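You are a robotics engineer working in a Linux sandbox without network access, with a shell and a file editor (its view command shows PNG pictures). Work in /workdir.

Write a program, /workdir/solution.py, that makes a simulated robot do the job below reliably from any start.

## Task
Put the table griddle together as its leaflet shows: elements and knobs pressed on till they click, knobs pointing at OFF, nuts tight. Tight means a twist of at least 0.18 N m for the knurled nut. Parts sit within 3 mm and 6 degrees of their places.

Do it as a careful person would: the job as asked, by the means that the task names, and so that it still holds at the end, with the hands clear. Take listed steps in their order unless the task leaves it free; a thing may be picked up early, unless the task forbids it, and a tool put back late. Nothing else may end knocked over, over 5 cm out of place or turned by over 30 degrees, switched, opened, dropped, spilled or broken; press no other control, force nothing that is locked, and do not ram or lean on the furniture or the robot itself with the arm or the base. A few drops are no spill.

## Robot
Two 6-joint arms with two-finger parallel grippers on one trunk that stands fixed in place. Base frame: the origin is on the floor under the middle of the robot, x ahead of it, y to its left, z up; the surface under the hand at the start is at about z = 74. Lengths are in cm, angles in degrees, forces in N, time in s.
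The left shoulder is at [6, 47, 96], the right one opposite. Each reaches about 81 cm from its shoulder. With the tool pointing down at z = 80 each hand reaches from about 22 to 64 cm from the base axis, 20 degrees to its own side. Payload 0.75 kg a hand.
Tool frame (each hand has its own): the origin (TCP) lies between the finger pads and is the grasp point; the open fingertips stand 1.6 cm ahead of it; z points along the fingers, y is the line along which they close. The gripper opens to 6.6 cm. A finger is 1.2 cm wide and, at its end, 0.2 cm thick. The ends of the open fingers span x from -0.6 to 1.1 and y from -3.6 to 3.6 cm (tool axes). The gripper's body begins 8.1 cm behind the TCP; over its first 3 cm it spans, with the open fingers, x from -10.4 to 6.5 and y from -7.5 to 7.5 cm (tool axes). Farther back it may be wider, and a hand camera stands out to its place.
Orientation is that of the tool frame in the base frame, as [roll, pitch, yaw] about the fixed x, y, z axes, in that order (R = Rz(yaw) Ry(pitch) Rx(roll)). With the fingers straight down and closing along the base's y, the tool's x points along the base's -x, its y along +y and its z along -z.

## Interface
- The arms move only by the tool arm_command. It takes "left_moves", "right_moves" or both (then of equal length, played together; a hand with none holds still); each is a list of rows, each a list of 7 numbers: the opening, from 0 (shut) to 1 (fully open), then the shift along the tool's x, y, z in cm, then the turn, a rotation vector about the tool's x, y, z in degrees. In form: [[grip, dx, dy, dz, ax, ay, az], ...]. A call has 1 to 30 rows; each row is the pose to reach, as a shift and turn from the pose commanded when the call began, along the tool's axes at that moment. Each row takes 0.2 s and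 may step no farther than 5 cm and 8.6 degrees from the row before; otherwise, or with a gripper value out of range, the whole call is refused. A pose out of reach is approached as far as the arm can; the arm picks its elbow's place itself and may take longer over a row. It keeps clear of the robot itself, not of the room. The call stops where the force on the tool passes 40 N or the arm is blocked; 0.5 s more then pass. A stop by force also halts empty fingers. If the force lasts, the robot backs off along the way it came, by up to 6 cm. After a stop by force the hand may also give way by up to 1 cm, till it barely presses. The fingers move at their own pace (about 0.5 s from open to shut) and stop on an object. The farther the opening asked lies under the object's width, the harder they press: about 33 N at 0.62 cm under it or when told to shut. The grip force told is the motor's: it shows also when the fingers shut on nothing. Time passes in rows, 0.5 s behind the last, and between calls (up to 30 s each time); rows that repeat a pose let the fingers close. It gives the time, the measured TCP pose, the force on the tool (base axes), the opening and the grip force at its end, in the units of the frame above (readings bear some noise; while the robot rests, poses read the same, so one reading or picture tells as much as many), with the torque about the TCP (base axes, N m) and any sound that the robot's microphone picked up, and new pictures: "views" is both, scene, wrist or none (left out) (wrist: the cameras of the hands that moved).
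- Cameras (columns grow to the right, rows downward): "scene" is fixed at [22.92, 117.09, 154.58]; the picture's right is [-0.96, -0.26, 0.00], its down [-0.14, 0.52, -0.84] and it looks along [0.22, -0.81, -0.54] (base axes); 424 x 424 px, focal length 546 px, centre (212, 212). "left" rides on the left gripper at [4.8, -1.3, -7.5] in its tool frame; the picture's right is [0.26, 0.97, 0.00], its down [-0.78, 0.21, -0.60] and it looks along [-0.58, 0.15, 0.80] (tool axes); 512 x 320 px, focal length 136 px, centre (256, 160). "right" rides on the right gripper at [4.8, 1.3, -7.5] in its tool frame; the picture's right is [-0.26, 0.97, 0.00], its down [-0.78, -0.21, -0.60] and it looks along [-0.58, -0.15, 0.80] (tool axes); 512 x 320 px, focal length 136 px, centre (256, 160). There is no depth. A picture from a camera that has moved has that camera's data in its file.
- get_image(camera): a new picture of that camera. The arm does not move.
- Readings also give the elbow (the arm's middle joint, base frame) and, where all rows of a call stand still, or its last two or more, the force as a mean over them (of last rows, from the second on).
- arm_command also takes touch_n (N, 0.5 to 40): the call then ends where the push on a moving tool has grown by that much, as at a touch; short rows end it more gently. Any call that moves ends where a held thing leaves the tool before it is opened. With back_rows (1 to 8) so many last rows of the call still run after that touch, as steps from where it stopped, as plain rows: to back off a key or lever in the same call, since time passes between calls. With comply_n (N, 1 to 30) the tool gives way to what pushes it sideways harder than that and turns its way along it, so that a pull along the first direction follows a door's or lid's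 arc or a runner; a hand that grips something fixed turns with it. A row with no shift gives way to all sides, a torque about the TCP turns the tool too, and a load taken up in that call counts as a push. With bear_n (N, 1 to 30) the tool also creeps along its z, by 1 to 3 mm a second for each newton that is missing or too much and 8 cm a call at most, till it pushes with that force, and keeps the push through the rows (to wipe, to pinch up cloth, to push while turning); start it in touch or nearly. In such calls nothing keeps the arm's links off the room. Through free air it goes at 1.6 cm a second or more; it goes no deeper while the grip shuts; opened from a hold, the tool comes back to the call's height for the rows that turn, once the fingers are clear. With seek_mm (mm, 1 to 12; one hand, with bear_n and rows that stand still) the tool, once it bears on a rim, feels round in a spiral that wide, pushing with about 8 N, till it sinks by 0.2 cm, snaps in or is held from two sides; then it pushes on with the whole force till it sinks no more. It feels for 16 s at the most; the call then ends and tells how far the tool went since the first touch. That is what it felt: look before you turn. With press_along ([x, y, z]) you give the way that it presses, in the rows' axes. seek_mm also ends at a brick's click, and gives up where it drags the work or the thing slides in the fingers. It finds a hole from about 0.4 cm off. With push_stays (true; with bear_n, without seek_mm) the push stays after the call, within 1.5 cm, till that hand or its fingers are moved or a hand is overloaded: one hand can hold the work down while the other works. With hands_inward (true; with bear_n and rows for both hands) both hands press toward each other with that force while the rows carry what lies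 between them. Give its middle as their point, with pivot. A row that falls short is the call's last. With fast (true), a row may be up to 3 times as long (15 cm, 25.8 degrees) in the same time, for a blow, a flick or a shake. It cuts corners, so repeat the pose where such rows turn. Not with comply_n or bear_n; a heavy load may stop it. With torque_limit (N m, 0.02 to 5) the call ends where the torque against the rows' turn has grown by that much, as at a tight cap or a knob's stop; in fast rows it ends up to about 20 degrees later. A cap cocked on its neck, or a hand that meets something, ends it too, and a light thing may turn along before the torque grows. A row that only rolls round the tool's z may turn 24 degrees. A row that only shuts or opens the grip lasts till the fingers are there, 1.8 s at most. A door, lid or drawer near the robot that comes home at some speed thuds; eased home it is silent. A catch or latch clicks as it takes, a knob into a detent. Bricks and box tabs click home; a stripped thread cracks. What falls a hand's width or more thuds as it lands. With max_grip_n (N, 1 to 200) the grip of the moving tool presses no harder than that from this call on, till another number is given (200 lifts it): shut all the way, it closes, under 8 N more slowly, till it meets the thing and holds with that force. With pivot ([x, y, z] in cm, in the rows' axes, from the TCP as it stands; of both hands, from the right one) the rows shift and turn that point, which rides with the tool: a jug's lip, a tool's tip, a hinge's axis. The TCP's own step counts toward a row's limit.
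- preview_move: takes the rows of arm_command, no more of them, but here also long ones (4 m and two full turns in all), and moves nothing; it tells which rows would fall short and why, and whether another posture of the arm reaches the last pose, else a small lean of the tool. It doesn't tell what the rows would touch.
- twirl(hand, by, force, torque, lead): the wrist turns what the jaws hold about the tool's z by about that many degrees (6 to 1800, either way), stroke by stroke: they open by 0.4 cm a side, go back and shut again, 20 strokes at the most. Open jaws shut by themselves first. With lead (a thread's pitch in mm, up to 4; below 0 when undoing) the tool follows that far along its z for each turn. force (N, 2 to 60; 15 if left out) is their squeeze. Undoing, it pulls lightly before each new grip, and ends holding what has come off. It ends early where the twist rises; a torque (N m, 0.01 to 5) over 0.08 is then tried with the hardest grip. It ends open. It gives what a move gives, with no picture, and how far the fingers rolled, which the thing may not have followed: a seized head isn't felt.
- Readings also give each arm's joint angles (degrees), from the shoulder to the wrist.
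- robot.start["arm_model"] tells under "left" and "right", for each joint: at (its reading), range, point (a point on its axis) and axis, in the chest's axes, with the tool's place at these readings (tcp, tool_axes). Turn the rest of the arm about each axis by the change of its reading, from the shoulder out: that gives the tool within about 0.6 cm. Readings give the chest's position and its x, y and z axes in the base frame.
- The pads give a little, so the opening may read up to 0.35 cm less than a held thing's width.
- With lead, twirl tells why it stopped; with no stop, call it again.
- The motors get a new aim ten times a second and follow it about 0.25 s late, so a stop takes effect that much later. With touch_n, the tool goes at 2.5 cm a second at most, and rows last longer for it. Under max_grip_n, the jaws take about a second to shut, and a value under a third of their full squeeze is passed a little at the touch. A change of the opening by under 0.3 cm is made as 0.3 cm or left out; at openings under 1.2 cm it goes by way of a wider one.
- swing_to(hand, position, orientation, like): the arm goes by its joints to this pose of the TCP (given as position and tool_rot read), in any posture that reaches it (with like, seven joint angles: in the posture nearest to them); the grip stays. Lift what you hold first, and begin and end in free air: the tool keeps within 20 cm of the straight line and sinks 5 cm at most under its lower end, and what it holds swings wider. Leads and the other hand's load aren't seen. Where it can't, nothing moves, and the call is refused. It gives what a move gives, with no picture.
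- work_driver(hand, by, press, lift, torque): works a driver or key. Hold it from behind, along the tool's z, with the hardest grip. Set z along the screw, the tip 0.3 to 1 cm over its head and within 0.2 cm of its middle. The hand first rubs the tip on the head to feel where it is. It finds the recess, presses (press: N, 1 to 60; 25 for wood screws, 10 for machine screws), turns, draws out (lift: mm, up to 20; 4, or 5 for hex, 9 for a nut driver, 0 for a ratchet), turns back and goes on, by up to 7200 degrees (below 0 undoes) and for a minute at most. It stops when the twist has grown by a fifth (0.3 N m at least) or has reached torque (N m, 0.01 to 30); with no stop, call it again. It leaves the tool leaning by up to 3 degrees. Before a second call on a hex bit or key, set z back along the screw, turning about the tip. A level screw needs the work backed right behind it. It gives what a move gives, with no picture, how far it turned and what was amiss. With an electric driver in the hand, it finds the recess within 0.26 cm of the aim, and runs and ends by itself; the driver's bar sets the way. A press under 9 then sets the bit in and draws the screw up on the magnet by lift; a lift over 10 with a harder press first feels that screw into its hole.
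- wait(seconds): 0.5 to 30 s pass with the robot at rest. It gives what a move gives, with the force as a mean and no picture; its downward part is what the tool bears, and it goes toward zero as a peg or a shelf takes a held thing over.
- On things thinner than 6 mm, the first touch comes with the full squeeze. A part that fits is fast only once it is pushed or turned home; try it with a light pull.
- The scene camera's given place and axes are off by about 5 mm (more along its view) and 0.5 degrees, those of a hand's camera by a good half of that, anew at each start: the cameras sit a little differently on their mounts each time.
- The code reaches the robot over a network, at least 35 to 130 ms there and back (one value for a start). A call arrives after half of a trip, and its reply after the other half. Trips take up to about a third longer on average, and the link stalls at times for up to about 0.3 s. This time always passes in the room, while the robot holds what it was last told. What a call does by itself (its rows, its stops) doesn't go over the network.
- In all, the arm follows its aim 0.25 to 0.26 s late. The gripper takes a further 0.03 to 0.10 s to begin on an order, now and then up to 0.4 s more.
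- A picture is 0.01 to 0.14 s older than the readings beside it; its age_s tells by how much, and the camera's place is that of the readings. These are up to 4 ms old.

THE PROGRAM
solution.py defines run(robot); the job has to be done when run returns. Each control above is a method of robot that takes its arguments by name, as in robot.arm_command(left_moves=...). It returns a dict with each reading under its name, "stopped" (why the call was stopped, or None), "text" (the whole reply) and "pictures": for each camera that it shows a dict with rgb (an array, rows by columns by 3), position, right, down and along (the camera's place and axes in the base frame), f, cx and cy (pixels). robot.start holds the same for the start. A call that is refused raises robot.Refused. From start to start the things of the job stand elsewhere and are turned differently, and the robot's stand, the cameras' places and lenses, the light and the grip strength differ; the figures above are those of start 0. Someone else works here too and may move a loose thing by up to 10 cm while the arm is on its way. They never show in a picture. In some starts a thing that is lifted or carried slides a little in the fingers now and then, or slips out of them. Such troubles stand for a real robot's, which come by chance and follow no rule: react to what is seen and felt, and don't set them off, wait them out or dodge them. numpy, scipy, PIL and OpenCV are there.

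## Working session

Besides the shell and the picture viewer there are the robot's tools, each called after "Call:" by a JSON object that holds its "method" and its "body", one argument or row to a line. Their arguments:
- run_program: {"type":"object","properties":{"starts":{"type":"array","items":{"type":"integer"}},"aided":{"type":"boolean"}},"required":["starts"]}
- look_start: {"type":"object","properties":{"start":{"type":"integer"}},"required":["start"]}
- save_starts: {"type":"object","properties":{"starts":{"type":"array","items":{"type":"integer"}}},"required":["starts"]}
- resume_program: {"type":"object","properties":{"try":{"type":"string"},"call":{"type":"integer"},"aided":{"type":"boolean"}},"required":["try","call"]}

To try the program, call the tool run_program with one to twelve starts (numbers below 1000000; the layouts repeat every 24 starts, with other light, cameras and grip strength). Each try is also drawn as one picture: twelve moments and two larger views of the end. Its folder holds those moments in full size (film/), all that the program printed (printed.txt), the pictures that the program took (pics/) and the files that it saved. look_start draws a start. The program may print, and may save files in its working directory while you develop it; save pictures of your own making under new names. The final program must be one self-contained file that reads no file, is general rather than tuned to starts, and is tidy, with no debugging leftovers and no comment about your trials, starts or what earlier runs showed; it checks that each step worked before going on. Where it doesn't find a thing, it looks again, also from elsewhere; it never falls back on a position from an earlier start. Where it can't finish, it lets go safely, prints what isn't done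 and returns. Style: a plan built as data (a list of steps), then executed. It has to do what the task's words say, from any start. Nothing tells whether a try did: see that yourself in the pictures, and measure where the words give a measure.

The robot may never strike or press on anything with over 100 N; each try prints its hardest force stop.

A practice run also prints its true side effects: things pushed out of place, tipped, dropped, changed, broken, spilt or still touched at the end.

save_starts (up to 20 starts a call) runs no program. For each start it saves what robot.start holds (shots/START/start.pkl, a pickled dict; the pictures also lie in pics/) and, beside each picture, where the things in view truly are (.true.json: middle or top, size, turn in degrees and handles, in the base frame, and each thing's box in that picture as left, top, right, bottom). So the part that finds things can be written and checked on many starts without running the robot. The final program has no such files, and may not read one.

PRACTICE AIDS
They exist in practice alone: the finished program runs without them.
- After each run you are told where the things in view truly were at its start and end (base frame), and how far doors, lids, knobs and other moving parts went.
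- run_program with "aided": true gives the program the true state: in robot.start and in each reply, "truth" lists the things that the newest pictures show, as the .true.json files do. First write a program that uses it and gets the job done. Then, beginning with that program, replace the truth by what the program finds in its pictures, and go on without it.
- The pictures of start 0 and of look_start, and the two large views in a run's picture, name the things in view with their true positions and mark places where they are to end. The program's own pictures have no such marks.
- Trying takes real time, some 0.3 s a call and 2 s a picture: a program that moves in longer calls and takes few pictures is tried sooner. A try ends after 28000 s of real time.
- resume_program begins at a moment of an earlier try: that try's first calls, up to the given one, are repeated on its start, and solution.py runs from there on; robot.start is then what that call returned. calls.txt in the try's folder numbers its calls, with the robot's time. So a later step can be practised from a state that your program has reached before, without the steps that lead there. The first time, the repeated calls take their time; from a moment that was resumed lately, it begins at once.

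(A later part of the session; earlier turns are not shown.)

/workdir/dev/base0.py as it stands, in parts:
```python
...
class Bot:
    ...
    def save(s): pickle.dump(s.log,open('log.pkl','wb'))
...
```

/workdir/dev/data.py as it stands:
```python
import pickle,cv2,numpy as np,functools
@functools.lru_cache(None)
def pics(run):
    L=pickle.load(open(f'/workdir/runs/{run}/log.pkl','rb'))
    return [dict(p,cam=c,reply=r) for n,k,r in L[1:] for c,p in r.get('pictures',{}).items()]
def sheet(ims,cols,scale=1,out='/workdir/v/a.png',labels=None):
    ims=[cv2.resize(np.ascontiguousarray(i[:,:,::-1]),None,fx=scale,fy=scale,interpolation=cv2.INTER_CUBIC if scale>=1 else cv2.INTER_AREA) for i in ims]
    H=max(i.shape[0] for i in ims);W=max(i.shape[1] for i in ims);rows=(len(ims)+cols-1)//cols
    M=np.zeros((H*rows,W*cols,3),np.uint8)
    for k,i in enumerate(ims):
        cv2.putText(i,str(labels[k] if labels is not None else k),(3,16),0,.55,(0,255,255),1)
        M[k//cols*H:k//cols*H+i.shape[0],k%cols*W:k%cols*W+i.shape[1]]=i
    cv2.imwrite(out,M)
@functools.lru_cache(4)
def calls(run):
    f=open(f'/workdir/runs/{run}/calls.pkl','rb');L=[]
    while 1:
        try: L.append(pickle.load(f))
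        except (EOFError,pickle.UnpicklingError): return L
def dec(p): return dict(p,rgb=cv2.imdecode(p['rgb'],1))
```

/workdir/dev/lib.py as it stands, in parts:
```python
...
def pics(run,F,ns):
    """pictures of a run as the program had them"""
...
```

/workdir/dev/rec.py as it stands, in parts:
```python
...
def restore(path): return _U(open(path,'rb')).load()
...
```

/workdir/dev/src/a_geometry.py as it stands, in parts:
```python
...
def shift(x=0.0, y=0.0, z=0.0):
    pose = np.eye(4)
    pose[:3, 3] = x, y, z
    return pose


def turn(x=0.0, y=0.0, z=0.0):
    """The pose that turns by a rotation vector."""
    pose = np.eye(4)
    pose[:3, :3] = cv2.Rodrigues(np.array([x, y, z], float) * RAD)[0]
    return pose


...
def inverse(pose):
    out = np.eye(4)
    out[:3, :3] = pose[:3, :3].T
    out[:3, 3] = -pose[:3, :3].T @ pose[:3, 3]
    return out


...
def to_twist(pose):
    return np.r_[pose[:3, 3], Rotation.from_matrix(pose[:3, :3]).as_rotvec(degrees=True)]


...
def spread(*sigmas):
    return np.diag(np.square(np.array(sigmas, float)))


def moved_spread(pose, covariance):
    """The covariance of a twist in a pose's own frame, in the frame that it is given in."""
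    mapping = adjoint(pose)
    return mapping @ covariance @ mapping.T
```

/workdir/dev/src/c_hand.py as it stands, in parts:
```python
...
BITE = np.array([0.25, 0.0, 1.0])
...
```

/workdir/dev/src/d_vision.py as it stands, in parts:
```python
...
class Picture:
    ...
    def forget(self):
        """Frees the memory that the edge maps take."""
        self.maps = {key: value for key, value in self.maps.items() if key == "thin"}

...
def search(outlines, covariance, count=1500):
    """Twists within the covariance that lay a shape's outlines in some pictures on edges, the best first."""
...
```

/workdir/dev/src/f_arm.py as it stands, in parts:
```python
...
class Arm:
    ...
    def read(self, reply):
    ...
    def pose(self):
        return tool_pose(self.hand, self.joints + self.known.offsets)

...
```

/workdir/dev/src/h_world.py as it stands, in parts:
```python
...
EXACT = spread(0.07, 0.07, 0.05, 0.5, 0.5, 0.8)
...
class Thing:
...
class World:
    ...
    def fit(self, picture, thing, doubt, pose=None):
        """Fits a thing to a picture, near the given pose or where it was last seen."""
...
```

```bash
cd /workdir/dev; sed -n 1,250p src/d_vision.py; cat src/c_hand.py
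```

```text
# --------------------------------------------------------------------------------------
# Vision: fitting shapes to the edges in a picture.
# --------------------------------------------------------------------------------------

DIRECTIONS = 16
EDGE_LEVEL = 4.0


def sample(image, pixels):
    """Bilinear samples at pixel positions of shape (rows, columns, 2)."""
    return cv2.remap(image, (pixels - 0.5).astype(np.float32), None, cv2.INTER_LINEAR,
                     borderMode=cv2.BORDER_REPLICATE)


def restored(rgb):
    """A picture brought to a standard brightness and, as far as it goes, sharpness."""
    grey = rgb.mean(axis=2)
    soft = cv2.GaussianBlur(grey, (0, 0), 1.5)
    slope, soft_slope = (np.hypot(*np.gradient(image)) + 1e-3 for image in (grey, soft))
    edges = cv2.Canny(soft.astype(np.uint8), 20, 40) > 0
    if edges.sum() < 100:
        return rgb
    edges &= soft_slope >= np.percentile(soft_slope[edges], 75)
    variance = 1.5 ** 2 / max(np.median(slope[edges] / soft_slope[edges]) ** 2 - 1, 1.0)
    passed = np.exp(-2 * np.pi ** 2 * max(variance - 0.5, 0) * np.fft.fftfreq(15) ** 2)
    passed = np.outer(passed, passed)
    kernel = np.fft.fftshift(np.fft.ifft2(passed / (passed ** 2 + 0.03)).real)
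    gain = np.clip(150 / np.percentile(grey, 75), 0.9, 1.8)
    return np.maximum(cv2.filter2D(rgb, -1, gain * kernel / kernel.sum()), 0)


def edge_features(pixels, normals):
    """Coordinates in which edges are close if they are at the same place and parallel."""
    x, y = normals.T
    return np.c_[pixels, 4 * (x * x - y * y), 8 * x * y]


class Picture:
    """A camera picture, with its camera's pose as read and maps of its edges."""

    def __init__(self, data):
        self.rgb = restored(np.asarray(data["rgb"], np.float32))
        self.focal, self.centre = float(data["f"]), np.array([data["cx"], data["cy"]], float)
        self.size = np.array(self.rgb.shape[1::-1])
        self.pose = shift(*data["position"])
        axes = np.array([data["right"], data["down"], data["along"]]).T
        self.pose[:3, :3] = Rotation.from_matrix(axes).as_matrix()
        self.covered = np.zeros(self.rgb.shape[:2], bool)
        self.maps, self.backdrop = {}, None

    def project(self, points):
        """Pixel positions of points in the camera's frame."""
        return points[..., :2] / np.maximum(points[..., 2:], 0.1) * self.focal + self.centre

    def rays(self, pixels):
        plane = (np.asarray(pixels, float) - self.centre) / self.focal
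        return np.concatenate([plane, np.ones_like(plane[..., :1])], axis=-1)

    def shows(self, pixels, border=3):
        inside = ((pixels > border) & (pixels < self.size - border)).all(axis=-1)
        index = np.clip(pixels, 0, self.size - 1).astype(int)
        return inside & ~self.covered[index[..., 1], index[..., 0]]

    def hues(self, points):
        """How much more red than blue it is at those of some points that it shows from nearby."""
        ahead = carry(inverse(self.pose), points)
        pixels = self.project(ahead)
        red, _, blue = np.log(sample(self.rgb, pixels[None])[0].clip(0) + 8).T
        return (red - blue)[self.shows(pixels) & (np.linalg.norm(ahead, axis=1) < 45)]

    def thin_edges(self):
        """Rows, columns, strengths (0 to 1) and gradient directions of the edge pixels."""
        if "thin" not in self.maps:
            smooth = cv2.GaussianBlur(self.rgb, (0, 0), 0.6)
            dx, dy = (cv2.Sobel(smooth, cv2.CV_32F, *order).astype(np.int16)
                      for order in ((1, 0), (0, 1)))
            rows, cols = np.nonzero((cv2.Canny(dx, dy, 14, 20, L2gradient=True) > 0)
                                    & ~self.covered)
            dx, dy = dx[rows, cols] / 8, dy[rows, cols] / 8
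            pick = np.arange(len(rows)), np.argmax(dx * dx + dy * dy, axis=1)
            size = np.hypot(dx[pick], dy[pick]) - 1.2
            self.maps["thin"] = rows, cols, size / (size + EDGE_LEVEL), np.arctan2(dy, dx)[pick]
        return self.maps["thin"]

    def set_backdrop(self, outlines):
        """From now on, edges that run along these outlines of known things hardly count."""
        self.backdrop = cKDTree(np.vstack([edge_features(outline.pixels, outline.normals) for outline in outlines]))
        rows, cols, strength, angle = self.thin_edges()
        known = self.accounts_for(np.c_[cols, rows] + 0.5, np.c_[np.cos(angle), np.sin(angle)])
        self.maps = {"thin": (rows, cols, strength * (1 - 0.7 * known), angle)}

    def accounts_for(self, pixels, normals):
        if self.backdrop is None:
            return np.zeros(len(pixels), bool)
        return np.isfinite(self.backdrop.query(edge_features(pixels, normals), distance_upper_bound=2.7)[0])

    def forget(self):
        """Frees the memory that the edge maps take."""
        self.maps = {key: value for key, value in self.maps.items() if key == "thin"}

    def edge_map(self, cell):
        """Edge strength by direction, first signed and then unsigned, in square cells."""
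        if cell not in self.maps:
            rows, cols, strength, angle = self.thin_edges()
            width, height = -(-self.size // cell)
            nearest = np.round(angle / (2 * np.pi) * DIRECTIONS).astype(int)
            stack = np.zeros((DIRECTIONS * 3 // 2, height, width), np.float32)
            for way in (nearest - 1, nearest, nearest + 1):
                match = np.cos(angle - way * 2 * np.pi / DIRECTIONS) ** 8
                np.add.at(stack, (way % DIRECTIONS, rows // cell, cols // cell),
                          strength * match * 2.5 / cell)
            for way in range(DIRECTIONS):
                stack[way] = np.minimum(cv2.GaussianBlur(stack[way], (5, 5), 1.0), 0.9)
            half = DIRECTIONS // 2
            stack[DIRECTIONS:] = np.maximum(stack[:half], stack[half:DIRECTIONS])
            stack = (stack * 255).astype(np.uint8)
            unknown = self.covered[::cell, ::cell].copy()
            unknown[[0, -1]] = unknown[:, [0, -1]] = True
            stack[:, unknown] = 50
            self.maps[cell] = stack
        return self.maps[cell]


class Outline:
    """The edges of a shape as a picture should show them, at a pose in the camera's frame."""

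    def __init__(self, picture, shape, pose, others=(), shaded=False):
        self.picture = picture
        seen = shape.seen_from(inverse(pose)[:3, 3], shaded)
        ahead = carry(pose, seen[0])
        keep = (ahead[:, 2] > 1.5) & picture.shows(picture.project(ahead))
        for other, other_pose in others:
            back = inverse(other_pose)
            keep[keep] = ~other.hides(back[:3, 3], carry(back, ahead[keep]), shape.clearance)
        self.share = seen[3][keep].sum() / max(seen[3].sum(), 1e-9)
        self.points, self.tangents, self.tones, self.weights = (a[keep] for a in seen)
        self.place(pose)

    def place(self, pose):
        """Sets pixels, their normals and how they move with a twist in the shape's frame."""
        rot, ahead = pose[:3, :3], carry(pose, self.points)
        depth = np.maximum(ahead[:, 2], 0.5)[:, None, None]
        slope = (rot[:2] - ahead[:, :2, None] / depth * rot[2]) * self.picture.focal / depth
        along = unit(np.einsum("nij,nj->ni", slope, self.tangents))
        self.pixels = self.picture.project(ahead)
        self.normals = np.c_[along[:, 1], -along[:, 0]]
        self.motion = np.concatenate([slope, np.cross(self.points[:, None], slope) * RAD], axis=2)

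    def channels(self):
        angle = np.arctan2(self.normals[:, 1], self.normals[:, 0]) + np.pi * (self.tones < 0)
        way = np.round(angle / (2 * np.pi) * DIRECTIONS).astype(np.int32) % DIRECTIONS
        return np.where(self.tones == EITHER, DIRECTIONS + way % (DIRECTIONS // 2), way)

    def scores(self, twists, cell, most=220):
        """How well the outline lies on edges after each of many small twists."""
        pick = np.linspace(0, len(self.points) - 1, min(most, len(self.points))).astype(int)
        stack = self.picture.edge_map(cell)
        index = self.channels()[pick]
        for axis in (1, 0):
            length = stack.shape[2 - axis]
            place = twists.astype(np.float32) @ (self.motion[pick, axis].T / cell).astype(np.float32)
            place += (self.pixels[pick, axis] / cell).astype(np.float32)
            index = index * length + np.clip(place, 0, length - 1).astype(np.int32)
        weights = self.weights[pick] / self.weights[pick].sum() / 255
        return np.einsum("ij,j->i", stack.ravel().take(index), weights.astype(np.float32))

    def nearest_edges(self, width):
        """For each sample, the offset in pixels to the best edge near it, and its strength."""
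        steps = np.arange(-np.ceil(2 * width) - 1.5, np.ceil(2 * width) + 1.6, 0.5)
        line = self.pixels[:, None] + steps[:, None] * self.normals[:, None]
        aside = (self.normals[:, ::-1] * (0.9, -0.9))[:, None]
        profile = sum(sample(self.picture.rgb, line + k * aside) for k in (-1, 0, 1)) / 3
        slope = profile[:, 2:] - profile[:, :-2]
        tones = self.tones[:, None, None].astype(np.float32)
        slope = np.where(tones == EITHER, slope, np.maximum(slope * tones, 0))
        size = np.sqrt(np.einsum("ijk,ijk->ij", slope, slope) / 3)
        before, peak, after = size[:, :-2], size[:, 1:-1], size[:, 2:]
        real = (peak >= before) & (peak > after) & (peak > 0.3 * size.max(axis=1)[:, None])
        offsets = steps[2:-2] + 0.25 * (before - after) / np.minimum(before + after - 2 * peak, -1e-6)
        strength = np.maximum(peak - 1.2, 0) * real
        strength = strength / (strength + EDGE_LEVEL) * np.exp(-0.5 * (offsets / width) ** 2)
        pick = np.arange(len(size)), strength.argmax(axis=1)
        return np.where(strength[pick] > 0, offsets[pick], 0), strength[pick]


@dataclass
class Fit:
    """A shape's pose in the camera's frame, and how well the picture bears it out."""
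    pose: np.ndarray
    covariance: np.ndarray
    quality: float = 0.0
    share: float = 0.0
    count: int = 0
    surprise: float = 0.0
    information: np.ndarray = None

    @property
    def evidence(self):
        """The quality, discounted where little of the shape is in sight."""
        return self.quality * min(self.share / 0.35, 1)


def search(outlines, covariance, count=1500):
    """Twists within the covariance that lay a shape's outlines in some pictures on edges, the best first."""
    root, rng = np.linalg.cholesky(covariance + 1e-9 * np.eye(6)), np.random.default_rng(0)
    motion = np.concatenate([outline.motion for outline in outlines]).reshape(-1, 6) @ root
    gain, axes = np.linalg.eigh(motion.T @ motion / (len(motion) // 2))
    gain, root = np.sqrt(np.maximum(gain, 1e-6)), root @ axes
    cells = [cell for cell in (4, 4, 2, 2, 1) if cell == 1 or gain[-1] > 1.2 * cell] + [1]
    guesses = rng.normal(size=(2 * count, 6)) * np.clip(gain / cells[0], 0.4, 1.2)
    guesses[0] = 0
    for cell in cells:
        scores = np.mean([outline.scores(guesses @ root.T, cell) for outline in outlines], axis=0)
        ranked = guesses[np.argsort(0.004 * (guesses ** 2).sum(axis=1) - scores)[:250]]
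        _, first = np.unique(np.round(ranked * gain / (2.0 * cell)) @ 31.0 ** np.arange(6),
                             return_index=True)
        best = ranked[np.sort(first)[:30]]
        noise = rng.normal(size=(count, 6)) * np.minimum(0.5 * cell / gain, 0.6)
        guesses = np.vstack([best, best[(rng.random(count) ** 2 * len(best)).astype(int)] + noise])
    chosen = [best[0]]
    for guess in best[1:12]:
        if min(norm((guess - other) * gain) for other in chosen) > 2.0:
            chosen.append(guess)
    return np.array(chosen[:3]) @ root.T


def refine(outline, pose, expected, covariance, widths=(1.6, 1.2, 0.9, 0.7, 0.7)):
    """Least squares on the nearest edges, held to the expected pose by its covariance."""
    if len(outline.points) < 8:
        return Fit(expected, covariance)
    prior = np.linalg.inv(covariance + 1e-9 * np.eye(6))
    noise = 0.4 ** 2 * (1 + len(outline.points) / 60)
    for width in widths:
        outline.place(pose)
        offsets, strength = outline.nearest_edges(width)
        slope = np.einsum("ni,nij->nj", outline.normals, outline.motion)
        weighted = slope.T * (strength * outline.weights / noise)
        information = weighted @ slope
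        away = to_twist(inverse(expected) @ pose)
        step = np.linalg.solve(information + prior, weighted @ offsets - prior @ away)
        pose = pose @ from_twist(step)
    own = ~outline.picture.accounts_for(outline.pixels, outline.normals)
    quality = np.average(strength * own, weights=outline.weights * np.maximum(own, 0.08))
    return Fit(pose, np.linalg.inv(information + prior), float(quality), outline.share,
               len(offsets), float(np.sqrt(away @ prior @ away)), information)


def locate(picture, shape, expected, covariance, others=(), shaded=False):
    """Fits a shape near its expected pose. Others are (shape, pose) pairs that may hide it."""
    outline = Outline(picture, shape, expected, others, shaded)
# --------------------------------------------------------------------------------------
# The gripper's own shape, in the tool frame.
# --------------------------------------------------------------------------------------

TIP, OPEN, EMPTY = 1.55, 6.6, 0.08
BITE = np.array([0.25, 0.0, 1.0])
TIPS = np.array([(-0.4, 0, TIP), (0.9, 0, TIP)])
DOWN = turn(y=180)
BODY_POINTS = np.array([(x, y, z + min(x + 4, 0) / 5) for x in np.linspace(-10.9, 6.5, 11)
                        for y in np.linspace(-7.5, 7.5, 10) for z in (-8.1, -12.0)
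                        if (abs(x) < 4 or abs(y) < 3) and (z > -9 or not -10 < x < 6)])


def on_finger(side, width, points):
    """Tool frame points from (x, distance behind the finger's inner face, z)."""
    x, depth, z = np.array(points, float).T
    return np.c_[x, side * (width / 2 + 0.162 - 0.1 * z + depth), z]


@lru_cache(100)
def finger_points(width):
    """Points on the outside of both fingers."""
    points = []
    for back in (0, 0.5, 1.0, 1.6, 2.3, 3.1, 4.0, 5.2, 6.7):
        depth = np.interp(back, (0, 1, 2, 3, 4.5, 7), (0.2, 0.55, 0.9, 1.2, 1.75, 2.9))
        low, high = min(-0.07 - 0.36 * back, -0.6), 3.0 if back > 6 else 0.9 + 0.2 * back
        points += [(x, 0, TIP - back) for x in (low, high)]
        points += [(x, depth, TIP - back) for x in np.linspace(low, high, 3 if back < 2 else 5)]
    return np.vstack([on_finger(side, width, points) for side in (-1, 1)])


def finger_shape(width, sides=(-1, 1)):
    """The finger edges that the hand's camera sees; of the given sides, the inner face too."""
    shape = Shape(step=0.2)
    for side in (-1, 1):
        edges = [((0.95, 0.289, 1.3), (1.81, 1.71, -2.95), DARK, 1)]
        if side in sides:
            edges += [((-2.59, 0, -5.45), (-0.07, 0, TIP), DARK, 1),
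                      ((-0.07, 0, TIP), (0.8, 0, TIP), DARK, 2),
                      ((0.286, 0, -0.224), (-1.873, 0, -6.25), EITHER, 1),
                      ((0.286, 0, -0.224), (1.24, 0, -4.95), EITHER, 1)]
        for a, b, tone, weight in edges:
            shape.line(*on_finger(side, width, (a, b)[::-side]), tone, weight)
    return shape


FINGER_HULLS = (
    [(-0.07, 0, TIP), (0.9, 0, TIP), (0.9, 0.22, TIP), (-2.8, 0, -6), (2.4, 0, -6),
     (2.43, 2.73, -6), (-2.0, 2.73, -6)],
    [(x, depth, z) for depth in (0, 2.9) for x, z in
     ((1.95, -3.7), (2.8, -4.7), (3.0, -5.2), (2.9, -6.0), (2.7, -9), (-2, -9), (-2.6, -5.5))])


def finger_mask(picture, mount, width):
    """The pixels that the fingers cover."""
    mask = np.zeros(picture.covered.shape, np.uint8)
    for side, hull in itertools.product((-1, 1), FINGER_HULLS):
        pixels = picture.project(carry(inverse(mount), on_finger(side, width, hull)))
        cv2.fillConvexPoly(mask, cv2.convexHull(pixels.astype(np.int32)), 1)
    return cv2.dilate(mask, np.ones((5, 5), np.uint8)) > 0


def finger_fit(picture, mount, width, sigma):
    """Fits the tool's pose in its camera's frame to the fingers in the picture."""
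    sides = (-1, 1) if width > 5 else (-np.sign(mount[1, 3]),)
    doubt = moved_spread(mount, spread(0.2, 0.2, 0.45, 0.2, 0.2, 0.2)) * sigma ** 2
    return locate(picture, finger_shape(width, sides), inverse(mount), doubt)
```

```bash
cd /workdir/dev; cat > t9.py <<'E'
from lib import *
import re,sys
LOGLEVEL=0
PIV=spread(0.06,0.03,0.06,0.5,7,0.5)
for run in sys.argv[1:]:
    L=calls(run);F,_,n0=restore(f'/workdir/runs/{run}/state_2.pkl');W=F.world
    log=open(f'/workdir/runs/{run}/log.txt').read()
    pecks=[int(m) for m in re.findall(r'\[(\d+) \d+s\] peck',log)]
    K=[k for nm,k,r in L if nm=='data:fit' and 'q' in k and k['name'] not in('base','rack') and 'guard' not in k['name']]
    pairs=[(a,b) for a,b in zip(K,K[1:]) if a['name']==b['name'] and b['n']+1 in pecks and (b['n']-2 in pecks or os.environ.get('ALL'))]
    P=pics(run,F,[b['n'] for a,b in pairs])
    for a,b in pairs:
        p=P[b['n']];p.pose=b['cam'];mount=b['mount'][b['hand']=='right']
        th=Thing(a['name'],p.pose@a['pose'],posture=None);W.things=[Thing(x,y,posture=None) for x,y in b['others']]
        held=mount@a['pose'];bite=inverse(held)@shift(*BITE);out=[]
        same=W.fit(p,th,EXACT*0.1)
        for ang in (0,-15,15,-30,30):
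            f=W.fit(p,th,moved_spread(bite,PIV),th.pose@bite@turn(y=ang)@inverse(bite));out.append(f)
        f=max(out,key=lambda f:f.quality)
        print(run,b['n'],a['name'][:12].ljust(12),'P' if b['n']-2 in pecks else ' ','before %.2f same %.2f logged %.2f'%(a['q'],same.quality,b['q']),to_twist(inverse(a['pose']@bite)@b['pose']@bite)[[0,2,4]],'piv %.2f'%f.quality,to_twist(inverse(a['pose']@bite)@f.pose@bite)[[0,2,4]]);p.forget()
E
python t9.py $(cd ../runs; ls -d 040_start* 039_start8[04578] 038_start81 037_start13); ALL=1 python t9.py 040_start93 040_start90
```

```text
037_start13 1546 grease cup   P before 0.59 same 0.37 logged 0.51 [ 0.04 -0.05  4.38] piv 0.58 [-0.1  -0.07  9.7 ]
038_start81 371 flat plate   P before 0.75 same 0.60 logged 0.79 [0.02 0.05 3.1 ] piv 0.80 [0.02 0.03 3.13]
038_start81 763 grease cup   P before 0.72 same 0.66 logged 0.72 [-0.01 -0.07  0.92] piv 0.71 [-0.02 -0.06  0.95]
038_start81 770 grease cup   P before 0.72 same 0.65 logged 0.68 [-0.   -0.08  0.14] piv 0.69 [ 0.   -0.09  0.18]
039_start85 385 flat plate   P before 0.59 same 0.57 logged 0.60 [0.11 0.02 3.01] piv 0.58 [-0.02 -0.01  0.2 ]
040_start90 446 flat plate   P before 0.80 same 0.79 logged 0.80 [ 0.   -0.02  0.33] piv 0.80 [-0.   -0.01  0.32]
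040_start90 453 flat plate   P before 0.80 same 0.78 logged 0.79 [ 0.07 -0.02  0.04] piv 0.79 [ 0.06 -0.02  0.08]
040_start90 460 flat plate   P before 0.79 same 0.80 logged 0.83 [-0.03  0.23 -0.34] piv 0.81 [-0.02 -0.02 -0.48]
040_start90 536 lock pin     P before 0.77 same 0.44 logged 0.61 [ 0.13 -0.12  6.08] piv 0.70 [ 0.02 -0.04 31.92]
040_start91 943 grease cup   P before 0.79 same 0.80 logged 0.82 [-0.01 -0.    0.52] piv 0.82 [-0.01  0.    0.55]
040_start92 803 grease cup   P before 0.63 same 0.42 logged 0.65 [-0.04 -0.2   1.  ] piv 0.64 [-0.06 -0.16  1.21]
040_start92 833 knob         P before 0.77 same 0.69 logged 0.69 [ 0.01 -0.04 -0.3 ] piv 0.69 [-0.   -0.01  0.23]
040_start95 801 grease cup   P before 0.72 same 0.31 logged 0.54 [ 0.08 -0.03  7.07] piv 0.65 [-0.07  0.1  14.64]
040_start97 808 grease cup   P before 0.62 same 0.57 logged 0.61 [ 0.05 -0.06  1.16] piv 0.60 [ 0.04 -0.04  1.21]
040_start97 815 grease cup   P before 0.61 same 0.59 logged 0.65 [-0.08  0.07 -1.28] piv 0.65 [-0.07  0.06 -1.42]
040_start97 822 grease cup   P before 0.65 same 0.58 logged 0.58 [ 0.01 -0.01  0.14] piv 0.58 [0.01 0.01 0.23]
040_start98 398 ribbed plate P before 0.73 same 0.66 logged 0.75 [ 0.    0.02 -2.26] piv 0.74 [ 0.01  0.04 -2.45]
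040_start93 257 ceramic rest   before 0.75 same 0.74 logged 0.77 [ 0.   -0.04  0.67] piv 0.77 [ 0.01 -0.05  0.74]
040_start93 283 ceramic rest   before 0.85 same 0.78 logged 0.79 [-0.02  0.03  0.7 ] piv 0.80 [-0.01  0.04 -0.28]
040_start93 308 heating elem   before 0.73 same 0.82 logged 0.83 [-0.01  0.05  0.57] piv 0.83 [-0.    0.04  0.49]
040_start93 330 heating elem   before 0.83 same 0.82 logged 0.81 [-0.   -0.01 -0.06] piv 0.81 [-0.    0.    0.03]
040_start93 354 ribbed plate   before 0.73 same 0.68 logged 0.73 [-0.01 -0.02  0.21] piv 0.73 [-0.    0.01  0.16]
040_start93 377 flat plate     before 0.69 same 0.66 logged 0.66 [ 0.   -0.   -0.02] piv 0.67 [ 0.   -0.   -0.01]
040_start93 400 lock pin       before 0.73 same 0.74 logged 0.74 [-0.   -0.    0.37] piv 0.74 [-0.03  0.05  0.32]
040_start93 421 lock pin       before 0.73 same 0.68 logged 0.69 [ 0.   -0.    0.57] piv 0.73 [-0.02  0.01  5.12]
040_start93 442 side handle    before 0.85 same 0.85 logged 0.85 [-0.   -0.02  0.18] piv 0.85 [-0.   -0.02  0.24]
040_start93 495 side handle    before 0.88 same 0.84 logged 0.85 [ 0.01 -0.02  0.03] piv 0.85 [ 0.01 -0.02  0.06]
040_start93 525 knurled nut    before 0.73 same 0.70 logged 0.70 [ 0.01 -0.03 -0.81] piv 0.71 [-0.05  0.06 -2.89]
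040_start93 618 knurled nut    before 0.75 same 0.77 logged 0.76 [ 0.   -0.   -0.56] piv 0.77 [-0.06  0.08 -2.6 ]
040_start93 772 grease cup     before 0.65 same 0.59 logged 0.63 [ 0.03 -0.02  0.94] piv 0.60 [-0.27 -0.04 18.59]
040_start93 793 knob           before 0.71 same 0.70 logged 0.70 [ 0.02 -0.01  0.02] piv 0.70 [-0.03  0.06  1.8 ]
040_start93 813 knob           before 0.76 same 0.77 logged 0.77 [ 0.01 -0.01  0.  ] piv 0.77 [-0.    0.02  0.17]
040_start93 834 knob           before 0.78 same 0.76 logged 0.76 [-0.01  0.   -0.01] piv 0.76 [-0.02  0.05  0.38]
040_start90 266 ceramic rest   before 0.85 same 0.79 logged 0.80 [ 0.01  0.05 -0.6 ] piv 0.80 [ 0.    0.08 -0.68]
040_start90 309 ceramic rest   before 0.81 same 0.77 logged 0.77 [-0.   -0.02  0.36] piv 0.78 [-0.   -0.01  0.4 ]
040_start90 332 heating elem   before 0.78 same 0.83 logged 0.83 [-0.   -0.   -0.12] piv 0.84 [ 0.  -0.  -0.1]
040_start90 353 heating elem   before 0.82 same 0.70 logged 0.70 [-0.01  0.02 -0.09] piv 0.70 [-0.01  0.02 -0.09]
040_start90 412 ribbed plate   before 0.76 same 0.75 logged 0.76 [0.   0.01 0.19] piv 0.76 [0.   0.   0.21]
040_start90 439 flat plate     before 0.82 same 0.79 logged 0.80 [ 0.2  -0.02 -0.09] piv 0.86 [-0.09  0.32  0.7 ]
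040_start90 446 flat plate   P before 0.80 same 0.79 logged 0.80 [ 0.   -0.02  0.33] piv 0.80 [-0.   -0.01  0.32]
040_start90 453 flat plate   P before 0.80 same 0.78 logged 0.79 [ 0.07 -0.02  0.04] piv 0.79 [ 0.06 -0.02  0.08]
040_start90 460 flat plate   P before 0.79 same 0.80 logged 0.83 [-0.03  0.23 -0.34] piv 0.81 [-0.02 -0.02 -0.48]
040_start90 488 lock pin       before 0.75 same 0.75 logged 0.73 [ 0.01 -0.01 -0.02] piv 0.76 [ 0.01 -0.02 -0.96]
040_start90 529 lock pin       before 0.80 same 0.75 logged 0.77 [-0.    0.01  0.09] piv 0.76 [-0.    0.   -0.76]
040_start90 536 lock pin     P before 0.77 same 0.44 logged 0.61 [ 0.13 -0.12  6.08] piv 0.70 [ 0.02 -0.04 31.92]
040_start90 605 lock pin       before 0.76 same 0.67 logged 0.67 [-0.01  0.01 -0.03] piv 0.68 [-0.   -0.01  1.12]
```

```bash
cd /workdir/dev; cat > sl.py <<'E'
import glob,re
for f in sorted(glob.glob('/workdir/runs/*/log.txt')):
    t=open(f).read()
    if 'BENCH' in t: continue
    name=None;L=t.split('\n')
    for i,l in enumerate(L):
        m=re.search(r'\] pick ([a-z ]+) (left|right) \[(.*?)\]',l)
        if m: name=m[1]+' '+' '.join(m[3].split())
        if 'TROUBLE' in l and ('left the tool' in l or 'slipped' in l):
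            nxt=[x for x in L[i+1:] if 'FOUND' in x or 'STOPPED' in x][:1]
            print(f.split('/')[-2],name,re.findall(r'row \d+',l),'->',' '.join(' '.join(nxt).split()[3:])[:70],'| DONE' if 'all done' in t else '| '+' '.join(re.findall('STOPPED (.*)',t))[:50])
E
python sl.py | tail -42; grep -h "SLID" ../runs/0{38,39,40}*/log.txt | tr -s ' ' | cut -c1-90 | grep False
```

```text
025_start43 ceramic rest 58.76 -22.43 73.92 ['row 8'] -> FOUND ceramic rest [ 57.6 -15.21 73.97] 0.01 | the ribbed plate was not found again
025_start43 ribbed plate 39.53 32.16 73.95 ['row 6'] -> FOUND ribbed plate [37.27 32.33 73.94] 0.01 | the ribbed plate was not found again
025_start43 ribbed plate 37.27 32.33 73.94 ['row 11'] -> STOPPED the ribbed plate was not found again | the ribbed plate was not found again
026_start46 knurled nut 54.47 39.38 73.95 ['row 15'] -> FOUND knurled nut [33.92 10.14 80.07] 0.04 | it did not work in several tries
026_start46 knurled nut 34.8 10.1 80.14 ['row 6'] -> FOUND knurled nut [33.92 10.14 80.07] 0.04 | it did not work in several tries
026_start46 knurled nut 33.39 10.31 80.42 ['row 5'] -> FOUND knurled nut [33.92 10.14 80.07] 0.04 | it did not work in several tries
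026_start46 knurled nut 32.31 10.32 80.29 ['row 5'] -> FOUND knurled nut [33.92 10.14 80.07] 0.04 | it did not work in several tries
026_start46 knurled nut 31.56 10.37 80.35 ['row 7'] -> FOUND knurled nut [33.92 10.14 80.07] 0.04 | it did not work in several tries
026_start46 knurled nut 31.47 10.32 80.24 ['row 4'] -> FOUND knurled nut [33.92 10.14 80.07] 0.04 | it did not work in several tries
026_start46 knurled nut 33.92 10.14 80.07 ['row 5'] -> STOPPED it did not work in several tries | it did not work in several tries
026_start46 knurled nut 32.69 10.16 80.33 ['row 5'] -> STOPPED it did not work in several tries | it did not work in several tries
026_start46 knurled nut 31.93 10.17 80.19 ['row 5'] -> STOPPED it did not work in several tries | it did not work in several tries
026_start46 knurled nut 31.24 10.32 80.31 ['row 5'] -> STOPPED it did not work in several tries | it did not work in several tries
029_start48 heating element 56.7 -21.29 74. ['row 8'] -> FOUND heating element [ 57.9 -17.69 73.96] 0.01 | it did not work in several tries
029_start50 knob 26.65 36.43 74. ['row 4'] ->  | 
030_start49 heating element 34.46 -26.97 74. ['row 6'] -> FOUND heating element [ 34.56 -26.98 73.96] 0.03 | DONE
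030_start59 side handle 37.36 44.18 74. ['row 7'] -> FOUND side handle [37.7 45.08 74.08] 0.04 | the base was not found
031_start53 heating element 31.68 -33.96 74. ['row 8'] -> FOUND heating element [ 37.11 -32.13 74.04] 0.03 | the arm stopped (stopped in row 1 (left hand): the
031_start53 heating element 37.11 -32.13 74. ['row 4'] -> FOUND heating element [ 37.39 -31.29 74.03] 0.02 | the arm stopped (stopped in row 1 (left hand): the
031_start53 knob 52.88 30.4 74. ['row 4'] -> STOPPED the arm stopped (stopped in row 1 (left hand): the held thing  | the arm stopped (stopped in row 1 (left hand): the
031_start53 knob 52.88 30.4 74. ['row 2'] -> STOPPED the arm stopped (stopped in row 1 (left hand): the held thing  | the arm stopped (stopped in row 1 (left hand): the
031_start53 knob 52.88 30.4 74. ['row 4'] -> STOPPED the arm stopped (stopped in row 1 (left hand): the held thing  | the arm stopped (stopped in row 1 (left hand): the
031_start53 knob 52.88 30.4 74. ['row 4'] -> STOPPED the arm stopped (stopped in row 1 (left hand): the held thing  | the arm stopped (stopped in row 1 (left hand): the
031_start53 knob 52.88 30.4 74. ['row 4'] -> STOPPED the arm stopped (stopped in row 1 (left hand): the held thing  | the arm stopped (stopped in row 1 (left hand): the
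031_start53 knob 52.88 30.4 74. ['row 2'] -> STOPPED the arm stopped (stopped in row 1 (left hand): the held thing  | the arm stopped (stopped in row 1 (left hand): the
031_start54 knob 58.95 40.03 74. ['row 4'] ->  | DONE
031_start56 knob 66.17 29.14 74. ['row 4'] -> STOPPED the arm stopped (stopped in row 3 (left hand): the held thing  | the arm stopped (stopped in row 3 (left hand): the
031_start56 knob 66.17 29.14 74. ['row 4'] -> STOPPED the arm stopped (stopped in row 3 (left hand): the held thing  | the arm stopped (stopped in row 3 (left hand): the
032_start58 knurled nut 67.29 39.14 74. ['row 8'] -> FOUND knurled nut [65.28 33.77 74.01] 0.02 | DONE
033_start65 knurled nut 64.83 35.36 74. ['row 7'] -> FOUND knurled nut [65.83 35.36 73.99] 0.02 | row 1 steps farther than a row can; nothing moved
034_start75 short guard 47.74 -48.92 74.6 ['row 7'] -> FOUND rack [ 40.03 -46.68 74.11] 0.07 | DONE
035_start67 side handle 36.38 44.64 74. ['row 23'] -> FOUND side handle [37.97 8.15 76.26] 0.03 | no grip takes the side handle to its place
038_start79 heating element 54.09 -22.11 74. ['row 15'] -> FOUND heating element [51.16 -7.44 79.86] 0.7 slanted | DONE
038_start79 side handle 36.88 41.48 74. ['row 6'] -> FOUND side handle [36.95 41.45 74.03] 0.03 | DONE
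040_start91 heating element 53.24 -19.93 74. ['row 7'] -> FOUND heating element [ 53.48 -20.04 74.05] 0.01 | no grip takes the knob to its place
040_start91 knob 31.25 22.13 74. ['row 11'] -> FOUND knob [40.07 12.85 76.23] 0.03 | no grip takes the knob to its place
1 [294 487s] SLID False 0.73 0.82 1.84 [-0.21 -0.07 0.41 0.25 -0.66 -0.13]
1 [313 512s] SLID False 0.65 0.73 2.55 [ 0.01 0.04 -0.2 1.04 2.5 -0.2 ]
1 [715 1364s] SLID False 0.82 0.91 2.09 [-0.35 0.03 -0.2 -0.12 3.41 0.15]
1 [744 1444s] SLID False 0.56 0.71 5.84 [-0.15 0.21 -1.03 -0.61 -0.89 -0.03]
1 [307 505s] SLID False 0.6 0.67 2.11 [-0.12 -0.01 0.25 0.17 -0.63 -0.01]
1 [309 509s] SLID False 0.71 0.79 1.75 [-0.12 -0.01 0.22 0.14 -0.39 -0.17]
1 [800 1533s] SLID False 0.49 0.6 4.64 [-0.04 -0. -0.22 -0.34 -0.23 0.39]
1 [307 507s] SLID False 0.67 0.75 1.01 [-0.11 -0.09 0.31 -2.04 -2.33 -0.26]
1 [820 1490s] SLID False 0.61 0.76 4.43 [-0.13 0.11 -0.67 -0.22 -0.97 0.21]
1 [309 512s] SLID False 0.61 0.69 3.02 [ 0.04 0.11 -0.28 3.34 2.6 -0.56]
1 [439 792s] SLID False 0.8 0.88 1.32 [-0.26 0.05 0.38 -0.99 0.57 -0.71]
1 [536 1005s] SLID False 0.61 0.69 2.47 [-0.04 -0.02 -0. -0.9 13.09 -0.05]
1 [874 1635s] SLID False 0.72 0.8 4.36 [-0.15 0.1 -0.47 -0.58 0.5 0.08]
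1 [686 1303s] SLID False 0.78 0.88 2.58 [-0.59 0.04 -0.58 -0.11 1.84 0.26]
1 [407 703s] SLID False 0.67 0.76 1.17 [ 0.09 -0.01 -0.19 -0.28 -3.05 0.03]
1 [510 887s] SLID False 0.79 0.87 0.78 [-0. -0.05 0.12 -0.36 -1.32 -0.6 ]
1 [801 1553s] SLID False 0.54 0.61 1.83 [-0.15 -0.01 0.12 -0.61 6.38 0.31]
1 [309 516s] SLID False 0.69 0.77 3.05 [ -0.02 -0.01 0.61 0.79 -13.26 -0.44]
1 [305 492s] SLID False 0.74 0.82 1.97 [-0.18 -0.06 0.37 0.19 -0.67 -0.21]
1 [447 740s] SLID False 0.65 0.73 1.27 [ 0.13 -0.04 -0.24 -0.02 -4.65 -0.01]
1 [383 640s] SLID False 0.76 0.84 2.05 [ 0.38 0.02 -0.09 -0.8 -5.41 -1.32]
```

```bash
cd /workdir/dev; python - <<'E'
from PIL import Image
o=Image.new('RGB',(1200,800))
for k,r in enumerate(['040_start91','035_start67','025_start43']):
    im=Image.open(f'/workdir/runs/{r}/film.png');print(im.size);w,h=im.size
    if k==0: im.crop((0,h*0.55,w,h)).save('/workdir/v/a.png')
E
sed -n 1,125p src/j_survey.py
```

```text
(1280, 1000)
(1280, 1000)
(1280, 1000)
# --------------------------------------------------------------------------------------
# Moving about and looking: calibrating the arms and finding the things.
# --------------------------------------------------------------------------------------

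PEEP = 1.3  # the opening at which the fingers hide least
AHEAD = np.array([50.0, 0.0, TABLE])
TABLE_VIEWS = ((32, 36), (44, 36), (56, 36), (68, 36), (77, 32), (64, 20), (50, 20), (37, 20), (32, 4))
# Shift of the target from the base's middle, distance, roll, lean outward and sideways.
BASE_VIEWS = ((-3, 3, 21, 40, 0, 0), (-3, 0, 19, 110, 20, 15), (-3, 5, 21, 40, 35, -15),
              (-4, 0, 19, -20, 10, 18), (-3, 4, 22, -70, 25, -12))


class Surveyor:
    def __init__(self, robot):
        self.robot, self.world = robot, World()
        self.arms = [Arm(robot, hand) for hand in HANDS]

    def other(self, arm):
        return self.arms[arm is self.arms[0]]

    def nearest_first(self, point):
        return sorted(self.arms, key=lambda arm: norm(point - SHOULDERS[arm.hand]))

    def lift_needed(self, arm, poses, opening, gap):
        """How far poses must be raised for the hand and its load to clear everything by a gap."""
        points = [BODY_POINTS, finger_points(opening)]
        if arm.load:
            points.append(carry(arm.held, arm.load.kind.shape.samples[::3, :3]))
        depth = self.world.relief(arm.load).depth(poses, np.vstack(points), 1.0 if gap < 1 else 2.0)
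        return np.maximum(depth + gap, 0)

    def route(self, arm, pose, opening):
        """Poses that lead to a pose: up, across over everything in the way, and down."""
        start = arm.pose
        line = np.array([tool_pose(arm.hand, joints + arm.known.offsets)
                         for joints in arm.line(arm.joints, arm.joints_at(pose), 6)])
        lifts = self.lift_needed(arm, line, max(opening, arm.width), 1.8)
        if not lifts.any():
            return [pose]
        level = (line[:, 2, 3] + lifts)[lifts > 0].max()
        return [raised(end, max(level - end[2, 3], 0)) for end in (start, pose)] + [pose]

    def carrying_route(self, arm, pose):
        """Poses that keep a load low, and as far as can be off the table's edge and other things."""
        line = tool_pose(arm.hand, np.array([arm.joints] + arm.line(arm.joints, arm.joints_at(pose), 7))
                         + arm.known.offsets)
        aside = unit(np.cross((pose - arm.pose)[:3, 3], UP))
        bow = np.minimum(1.5 * np.sin(np.linspace(0, np.pi, len(line))), 1)[:, None] * aside
        outline, routes = carry(arm.held, arm.load.kind.shape.samples[::3, :3]), []
        leaflet = Relief(self.world.named("leaflet"))
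        for width in (0, -3, 3, -6, 6, -10, 10, -15, 15):
            poses = line.copy()
            poses[:, :3, 3] += width * bow
            steps = np.linalg.norm(np.diff(carry(poses, outline)[..., :2], axis=0), axis=-1).max(axis=1)
            way = np.r_[0, np.cumsum(steps)]
            least = poses[:, 2, 3] - 20 + self.lift_needed(arm, raised(poses, -20), arm.width, 1.8)
            least[[0, -1]] = np.maximum(least, poses[:, 2, 3])[[0, -1]]
            poses[:, 2, 3] = (least - 1.2 * np.maximum(np.abs(way - way[:, None]) - 1, 0)).max(axis=1)
            middles = carry(poses, outline).mean(axis=1)
            risk = 1 + (middles[:, 2] - TABLE) / 3 * (1 + 2 * sum(
                ~self.world.in_work_area(middles, margin) for margin in (0, 2, 4, 6, 8, 10, 12)))
            risk += 100 * sum(leaflet.depth(poses, np.vstack([outline, BODY_POINTS]), gap) > 0.5 for gap in (3, 6))
            routes.append((risk[1:] @ steps + 1e3 * np.maximum(1 - arm.margin(poses), 0).sum()
                           + 1e4 * np.maximum(1 - trunk_gap(arm.hand, arm.joints_at(poses)), 0).sum(), poses))
        return [*min(routes, key=lambda route: route[0])[1], pose]

    def park(self, arm):
        pose = shift(30, 48 * arm.side, 98) @ DOWN
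        if norm((arm.pose - pose)[:3, 3]) > 4:
            arm.move(*self.route(arm, pose, arm.opening))

    def travel(self, arm, pose, opening=None):
        """Takes a hand to a pose in free air, once the other hand is out of its way."""
        self.park(self.other(arm))
        opening = arm.opening if opening is None else opening
        if arm.load: bench_drop(self, arm, pose)  #D
        if arm.load:
            arm.glide(self.carrying_route(arm, pose), 10)
        else:
            arm.move(*self.route(arm, pose, opening), opening=opening)
        arm.fix_aim()

    def view(self, arm, target, distance, roll=None, lean=0, aside=0):
        """A picture of a point, past the fingers; None if the arm can't get there."""
        bearing = np.arctan2(*(np.array(target) - SHOULDERS[arm.hand])[1::-1]) / RAD
        roll = -bearing - 15 * arm.side if roll is None else roll
        for angle in range(lean, 70, 3):
            pose = (flat_pose(*target, bearing) @ turn(x=aside) @ turn(y=-angle) @ turn(z=roll)
                    @ DOWN @ shift(-3.0, 0, 7.5 - distance))
            if arm.margin(pose) > 3:
                self.travel(arm, raised(pose, self.lift_needed(arm, pose, PEEP, 2.0)), PEEP)
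                return arm.picture()
        return None

    def side_view(self, arm, thing, lean):
        """A picture of a long thing's broad side, with both its ends in sight."""
        bearing = np.arctan2(*(thing.middle - SHOULDERS[arm.hand])[1::-1]) / RAD
        roll = (yaw_of(thing.pose) - bearing) % 180 - 90
        return self.view(arm, thing.middle, 23, roll, round(lean * np.cos(roll * RAD)), lean * np.sin(roll * RAD))

    def close_looks(self, thing):
        """Pictures of a thing from nearby, from several sides."""
        arm = self.nearest_first(thing.middle)[0]
        distance = 14 + 0.25 * norm(np.ptp(thing.kind.shape.samples[:, :3], axis=0))
        pictures = [self.view(arm, thing.middle, distance, *angles) for angles in ((0, 0), (60, 20), (-50, 0, 15))]
        return self.world.mark_backdrop([picture for picture in pictures if picture], thing)

    def overview(self, point):
        """A picture of the table around a point from each hand."""
        pictures = [self.view(arm, point + (0, 9 * arm.side, 0), 27) for arm in self.arms]
        return [picture for picture in pictures if picture]

    def find_cameras(self):
        """Finds from the open fingers where each camera truly sits on its hand."""
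        for arm in self.arms:
            arm.fix_aim()
            pictures = [arm.picture(masked=False)]
            self.park(arm)
            pictures.append(arm.picture(masked=False))
            arm.move(flat_pose(44, 28 * arm.side, 94, -15 * arm.side) @ DOWN)
            pictures.append(arm.picture(masked=False))
            fits = [finger_fit(picture, arm.known.mount, arm.width, 1.2) for picture in pictures]
            note(1, "mount", [(round(f.quality, 2), inverse(f.pose)[:3, 3]) for f in fits])  #D
            arm.known.mount = inverse(max(fits, key=lambda fit: fit.quality).pose)
```

View /workdir/v/a.png

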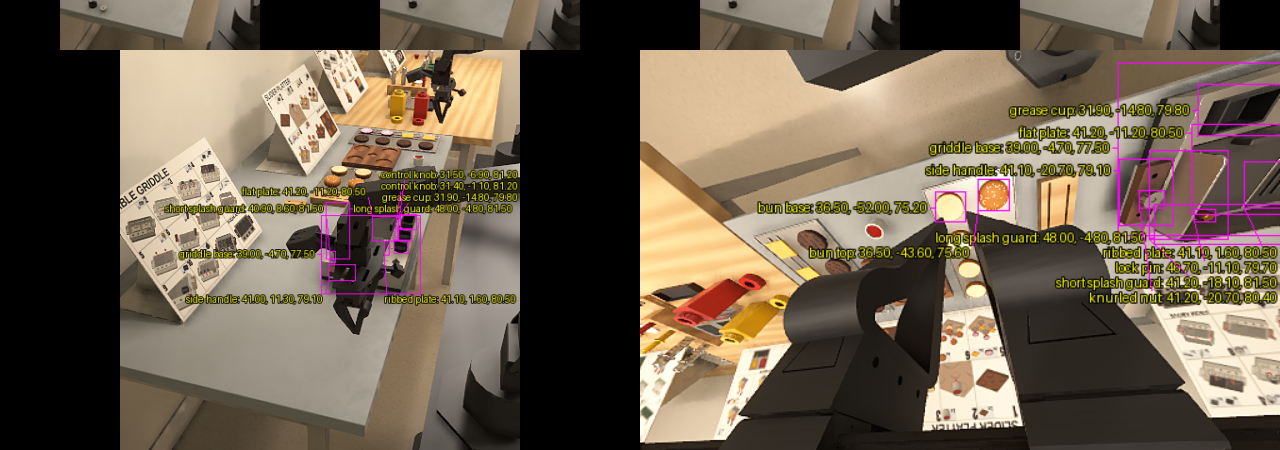

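```bash
cd /workdir/dev; cat src/m_plan.py; for r in 040_start93 040_start96; do grep -h " slide \|base moved" ../runs/$r/log.txt | tr -s ' ' | cut -c1-170 | awk 'NR%5==0 || /moved/'; done
```

```text
# --------------------------------------------------------------------------------------
# The plan: the leaflet's steps in their order, each part with its seat in the base's frame.
# --------------------------------------------------------------------------------------


def make_plan(base):
    """The steps of the job. Between its stages the base may be drawn to where room has come free."""
    left, right = sides = np.sign(base.pose[1, 0]) * np.array([1, -1])
    stages = [
        [Seat("ceramic rest", shift(side * BAY, -1.59, FLOOR)) for side in sides]
        + [Seat("heating element", shift(right * BAY, 5.155, SOCKET))],
        [Seat("heating element", shift(left * BAY, 5.155, SOCKET))],
        [Seat("ribbed plate", shift(-6.33, MIDDLE, LEDGE)), Seat("flat plate", shift(6.33, MIDDLE, LEDGE))]
        + [Seat("lock pin", shift(side * 6.32, 7.56, 4.1)) for side in sides]
        + [Seat("side handle", shift(side * STUD, MIDDLE, BRACKET)) for side in sides]
        + [Seat("knurled nut", shift(side * STUD, MIDDLE, DECK)) for side in sides]
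        + [Seat("short guard", flat_pose(side * 13.355, MIDDLE, GROOVE, 90)) for side in sides]
        + [Seat("long guard", shift(0, 9.105, GROOVE)), Seat("grease cup", shift(9.99, -7.045, WELL))]
        + [Seat("knob", shift(x, y, 5.95)) for x, y in SPINDLES]]
    plan = []
    for k, seats in enumerate(stages):
        plan.append(("draw the base within reach", Fitter.draw_base, (stages[k:],)))
        plan += [(f"fit a {seat.name}", Fitter.fit, (seat.name, seat.pose)) for seat in seats]
    return plan + [("push the base back", Fitter.return_base, ()),
                   ("put the pin block back", Fitter.return_block, ())]


def run(robot):
    robot = Rec(robot)  #D
    if "RESUME" in globals(): Fitter.__init__ = Fitter.survey = lambda *a: None  #D
    fitter = Fitter(robot)
    plan = [("the whole job", None, ())]
    fitter, done = resume(robot, RESUME) if "RESUME" in globals() else (fitter, 1)  #D
    try:
        fitter.survey()
        plan = make_plan(fitter.world.base)
        del plan[:done - 1]  #D
        while plan:
            checkpoint(fitter, 25 - len(plan))  #D
            if 25 - len(plan) == globals().get("LAST"): return  #D
            _, action, arguments = plan[0]
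            action = bench_step(action)  #D
            action(fitter, *arguments)
            plan.pop(0)
        note(0, "== all done, cpu", _time.process_time())  #D
    except Exception as trouble:
        if not isinstance(trouble, Trouble): note(0, "STOPPED by a bug", _tb.format_exc())  #D
        print(f"Stopped, because {trouble}. Not done:", "; ".join(step[0] for step in plan))
        note(0, "STOPPED", trouble)  #D
        with suppress(Trouble, robot.Refused):
            fitter.empty_hands()
    for arm in fitter.arms:
        with suppress(Trouble, robot.Refused):
            if arm.load:
                fitter.let_go(arm)
            fitter.park(arm)
2 [229 386s] slide 21 [-0.28 -0.04 -0.05 -7.7 -3.7 1.5 12. 0. 2. ] [ 0.24 -0.11 -0.02 -5.3 -3.6 0.3 10. 9. -1. ]
2 [234 393s] slide 11 [-0.07 0.21 -0.04 -8.9 -4.3 2.1 15. -0. 0. ] [ 0.03 0.04 0.01 -5.1 -3.6 0.5 12. 11. 2. ]
2 [239 400s] slide 1 [-0.01 0.13 -0.05 -9.6 -3.6 1.9 14. 0. 0. ] [ 0.04 -0.13 0.03 -5.6 -2.8 1. 13. 9. 0. ]
0 [245 412s] base moved [41.56 -4.48 74.12] -75.05
2 [856 1678s] slide 19 [ 0.35 0.52 -0.45 10.8 2.6 0.1 -16. 0. 0. ] [ -0.33 -0.09 -0.51 6.7 5. 2.8 -15. -12. 2. ]
2 [862 1687s] slide 13 [ -0.26 -0.13 -0.58 13.2 4.2 1.7 -18. 2. 4. ] [ 0.33 -0.43 -0.6 4.5 4.5 8.2 -17. -13. 6. ]
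2 [868 1696s] slide 8 [ -0.3 0.41 -0.73 8.4 -0.7 4.4 -14. 6. 5. ] [ 0.38 -0.09 -0.8 5.1 2.1 12. -23. -17. 5. ]
2 [873 1703s] slide 3 [ -0.16 0.44 -0.8 8.9 2.9 8.3 -15. 2. 1. ] [ -0.18 -0.19 -0.93 3.8 4.9 12. -17. -15. 1. ]
0 [882 1720s] base moved [53.05 0.5 73.94] -75.74
2 [179 312s] slide 27 [-0.11 -0.21 0.02 -7.6 -5.1 1.2 15. 1. 3. ] [ 0.1 -0.14 -0. 0.6 -8.1 0.9 3. 11. -0. ]
2 [184 319s] slide 17 [-0.12 0.05 0.05 -8.4 -5.9 1.2 17. 1. 1. ] [-0.02 0.15 0.02 0.9 -8.1 2.4 2. 11. -2. ]
2 [189 327s] slide 7 [ 0.08 0.24 0.06 -9.4 -5.6 1.8 12. 2. -2. ] [-0.17 0.19 0.05 -0. -6.2 2.6 5. 10. -2. ]
0 [198 343s] base moved [47.44 -3.02 74.01] -60.3
2 [364 645s] slide 30 [-0.03 0.02 -0. -3. -5.8 0. 3. 6. 0. ] [-0.17 -0.05 -0.02 -5.9 -2.8 0. 17. 10. 0. ]
2 [369 652s] slide 20 [ 0.17 0.24 -0.07 -2.4 -3.5 0. -0. 7. -3. ] [-0.05 0.14 0. -6.4 -2.2 0.4 15. 8. 0. ]
2 [374 660s] slide 10 [ 0.01 -0.04 -0.1 -1.8 -2.2 0. -2. 6. -3. ] [ 0.16 -0.04 -0. -6.9 -2.3 0.1 15. 8. 1. ]
2 [379 667s] slide 1 [ 0.05 -0.06 -0.16 -1.9 -3.5 0. -4. 10. -3. ] [ 0. -0.09 -0.04 -6.6 -2.8 0.4 12. 8. 0. ]
0 [385 678s] base moved [39.09 -8.96 74.04] -89.71
2 [932 1808s] slide 32 [ -0.26 0.12 -0.24 11.2 0.6 1. -15. 6. 1. ] [ 0.35 -0.08 -0.3 8.8 3.9 6.1 -24. -18. 17. ]
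2 [937 1815s] slide 28 [ -0.54 0.11 -0.72 8.7 0.3 5.6 -12. 4. -1. ] [ 0.22 -0.08 -0.62 7.8 4.1 11.8 -22. -16. 4. ]
2 [942 1822s] slide 24 [ -0.38 0.19 -0.87 7.3 1.1 7.5 -10. 3. 1. ] [ 0.22 -0.06 -0.66 6.4 5. 12. -21. -16. 1. ]
2 [947 1829s] slide 19 [ -0.03 0.35 -0.97 5.3 1.5 10.2 -10. 5. 3. ] [ 0.12 -0.05 -0.66 6.9 6.3 12. -22. -19. 10. ]
2 [952 1836s] slide 14 [ -0.16 0.11 -1.09 6.3 2.5 12. -15. 6. 3. ] [ 0.18 -0.36 -0.79 6. 6.6 12. -21. -18. 2. ]
2 [957 1844s] slide 9 [ -0.06 0.49 -1.05 6.6 2.2 12. -12. 2. 3. ] [ 0.01 -0.35 -0.82 5.6 6.2 12. -21. -18. 2. ]
2 [962 1851s] slide 4 [ 0.02 0.57 -1.09 6.5 2. 12. -16. 5. 2. ] [ 0.38 -0.38 -0.9 5.5 5.9 12. -24. -19. 6. ]
0 [972 1868s] base moved [55.27 -1.8 74.01] -80.9
```

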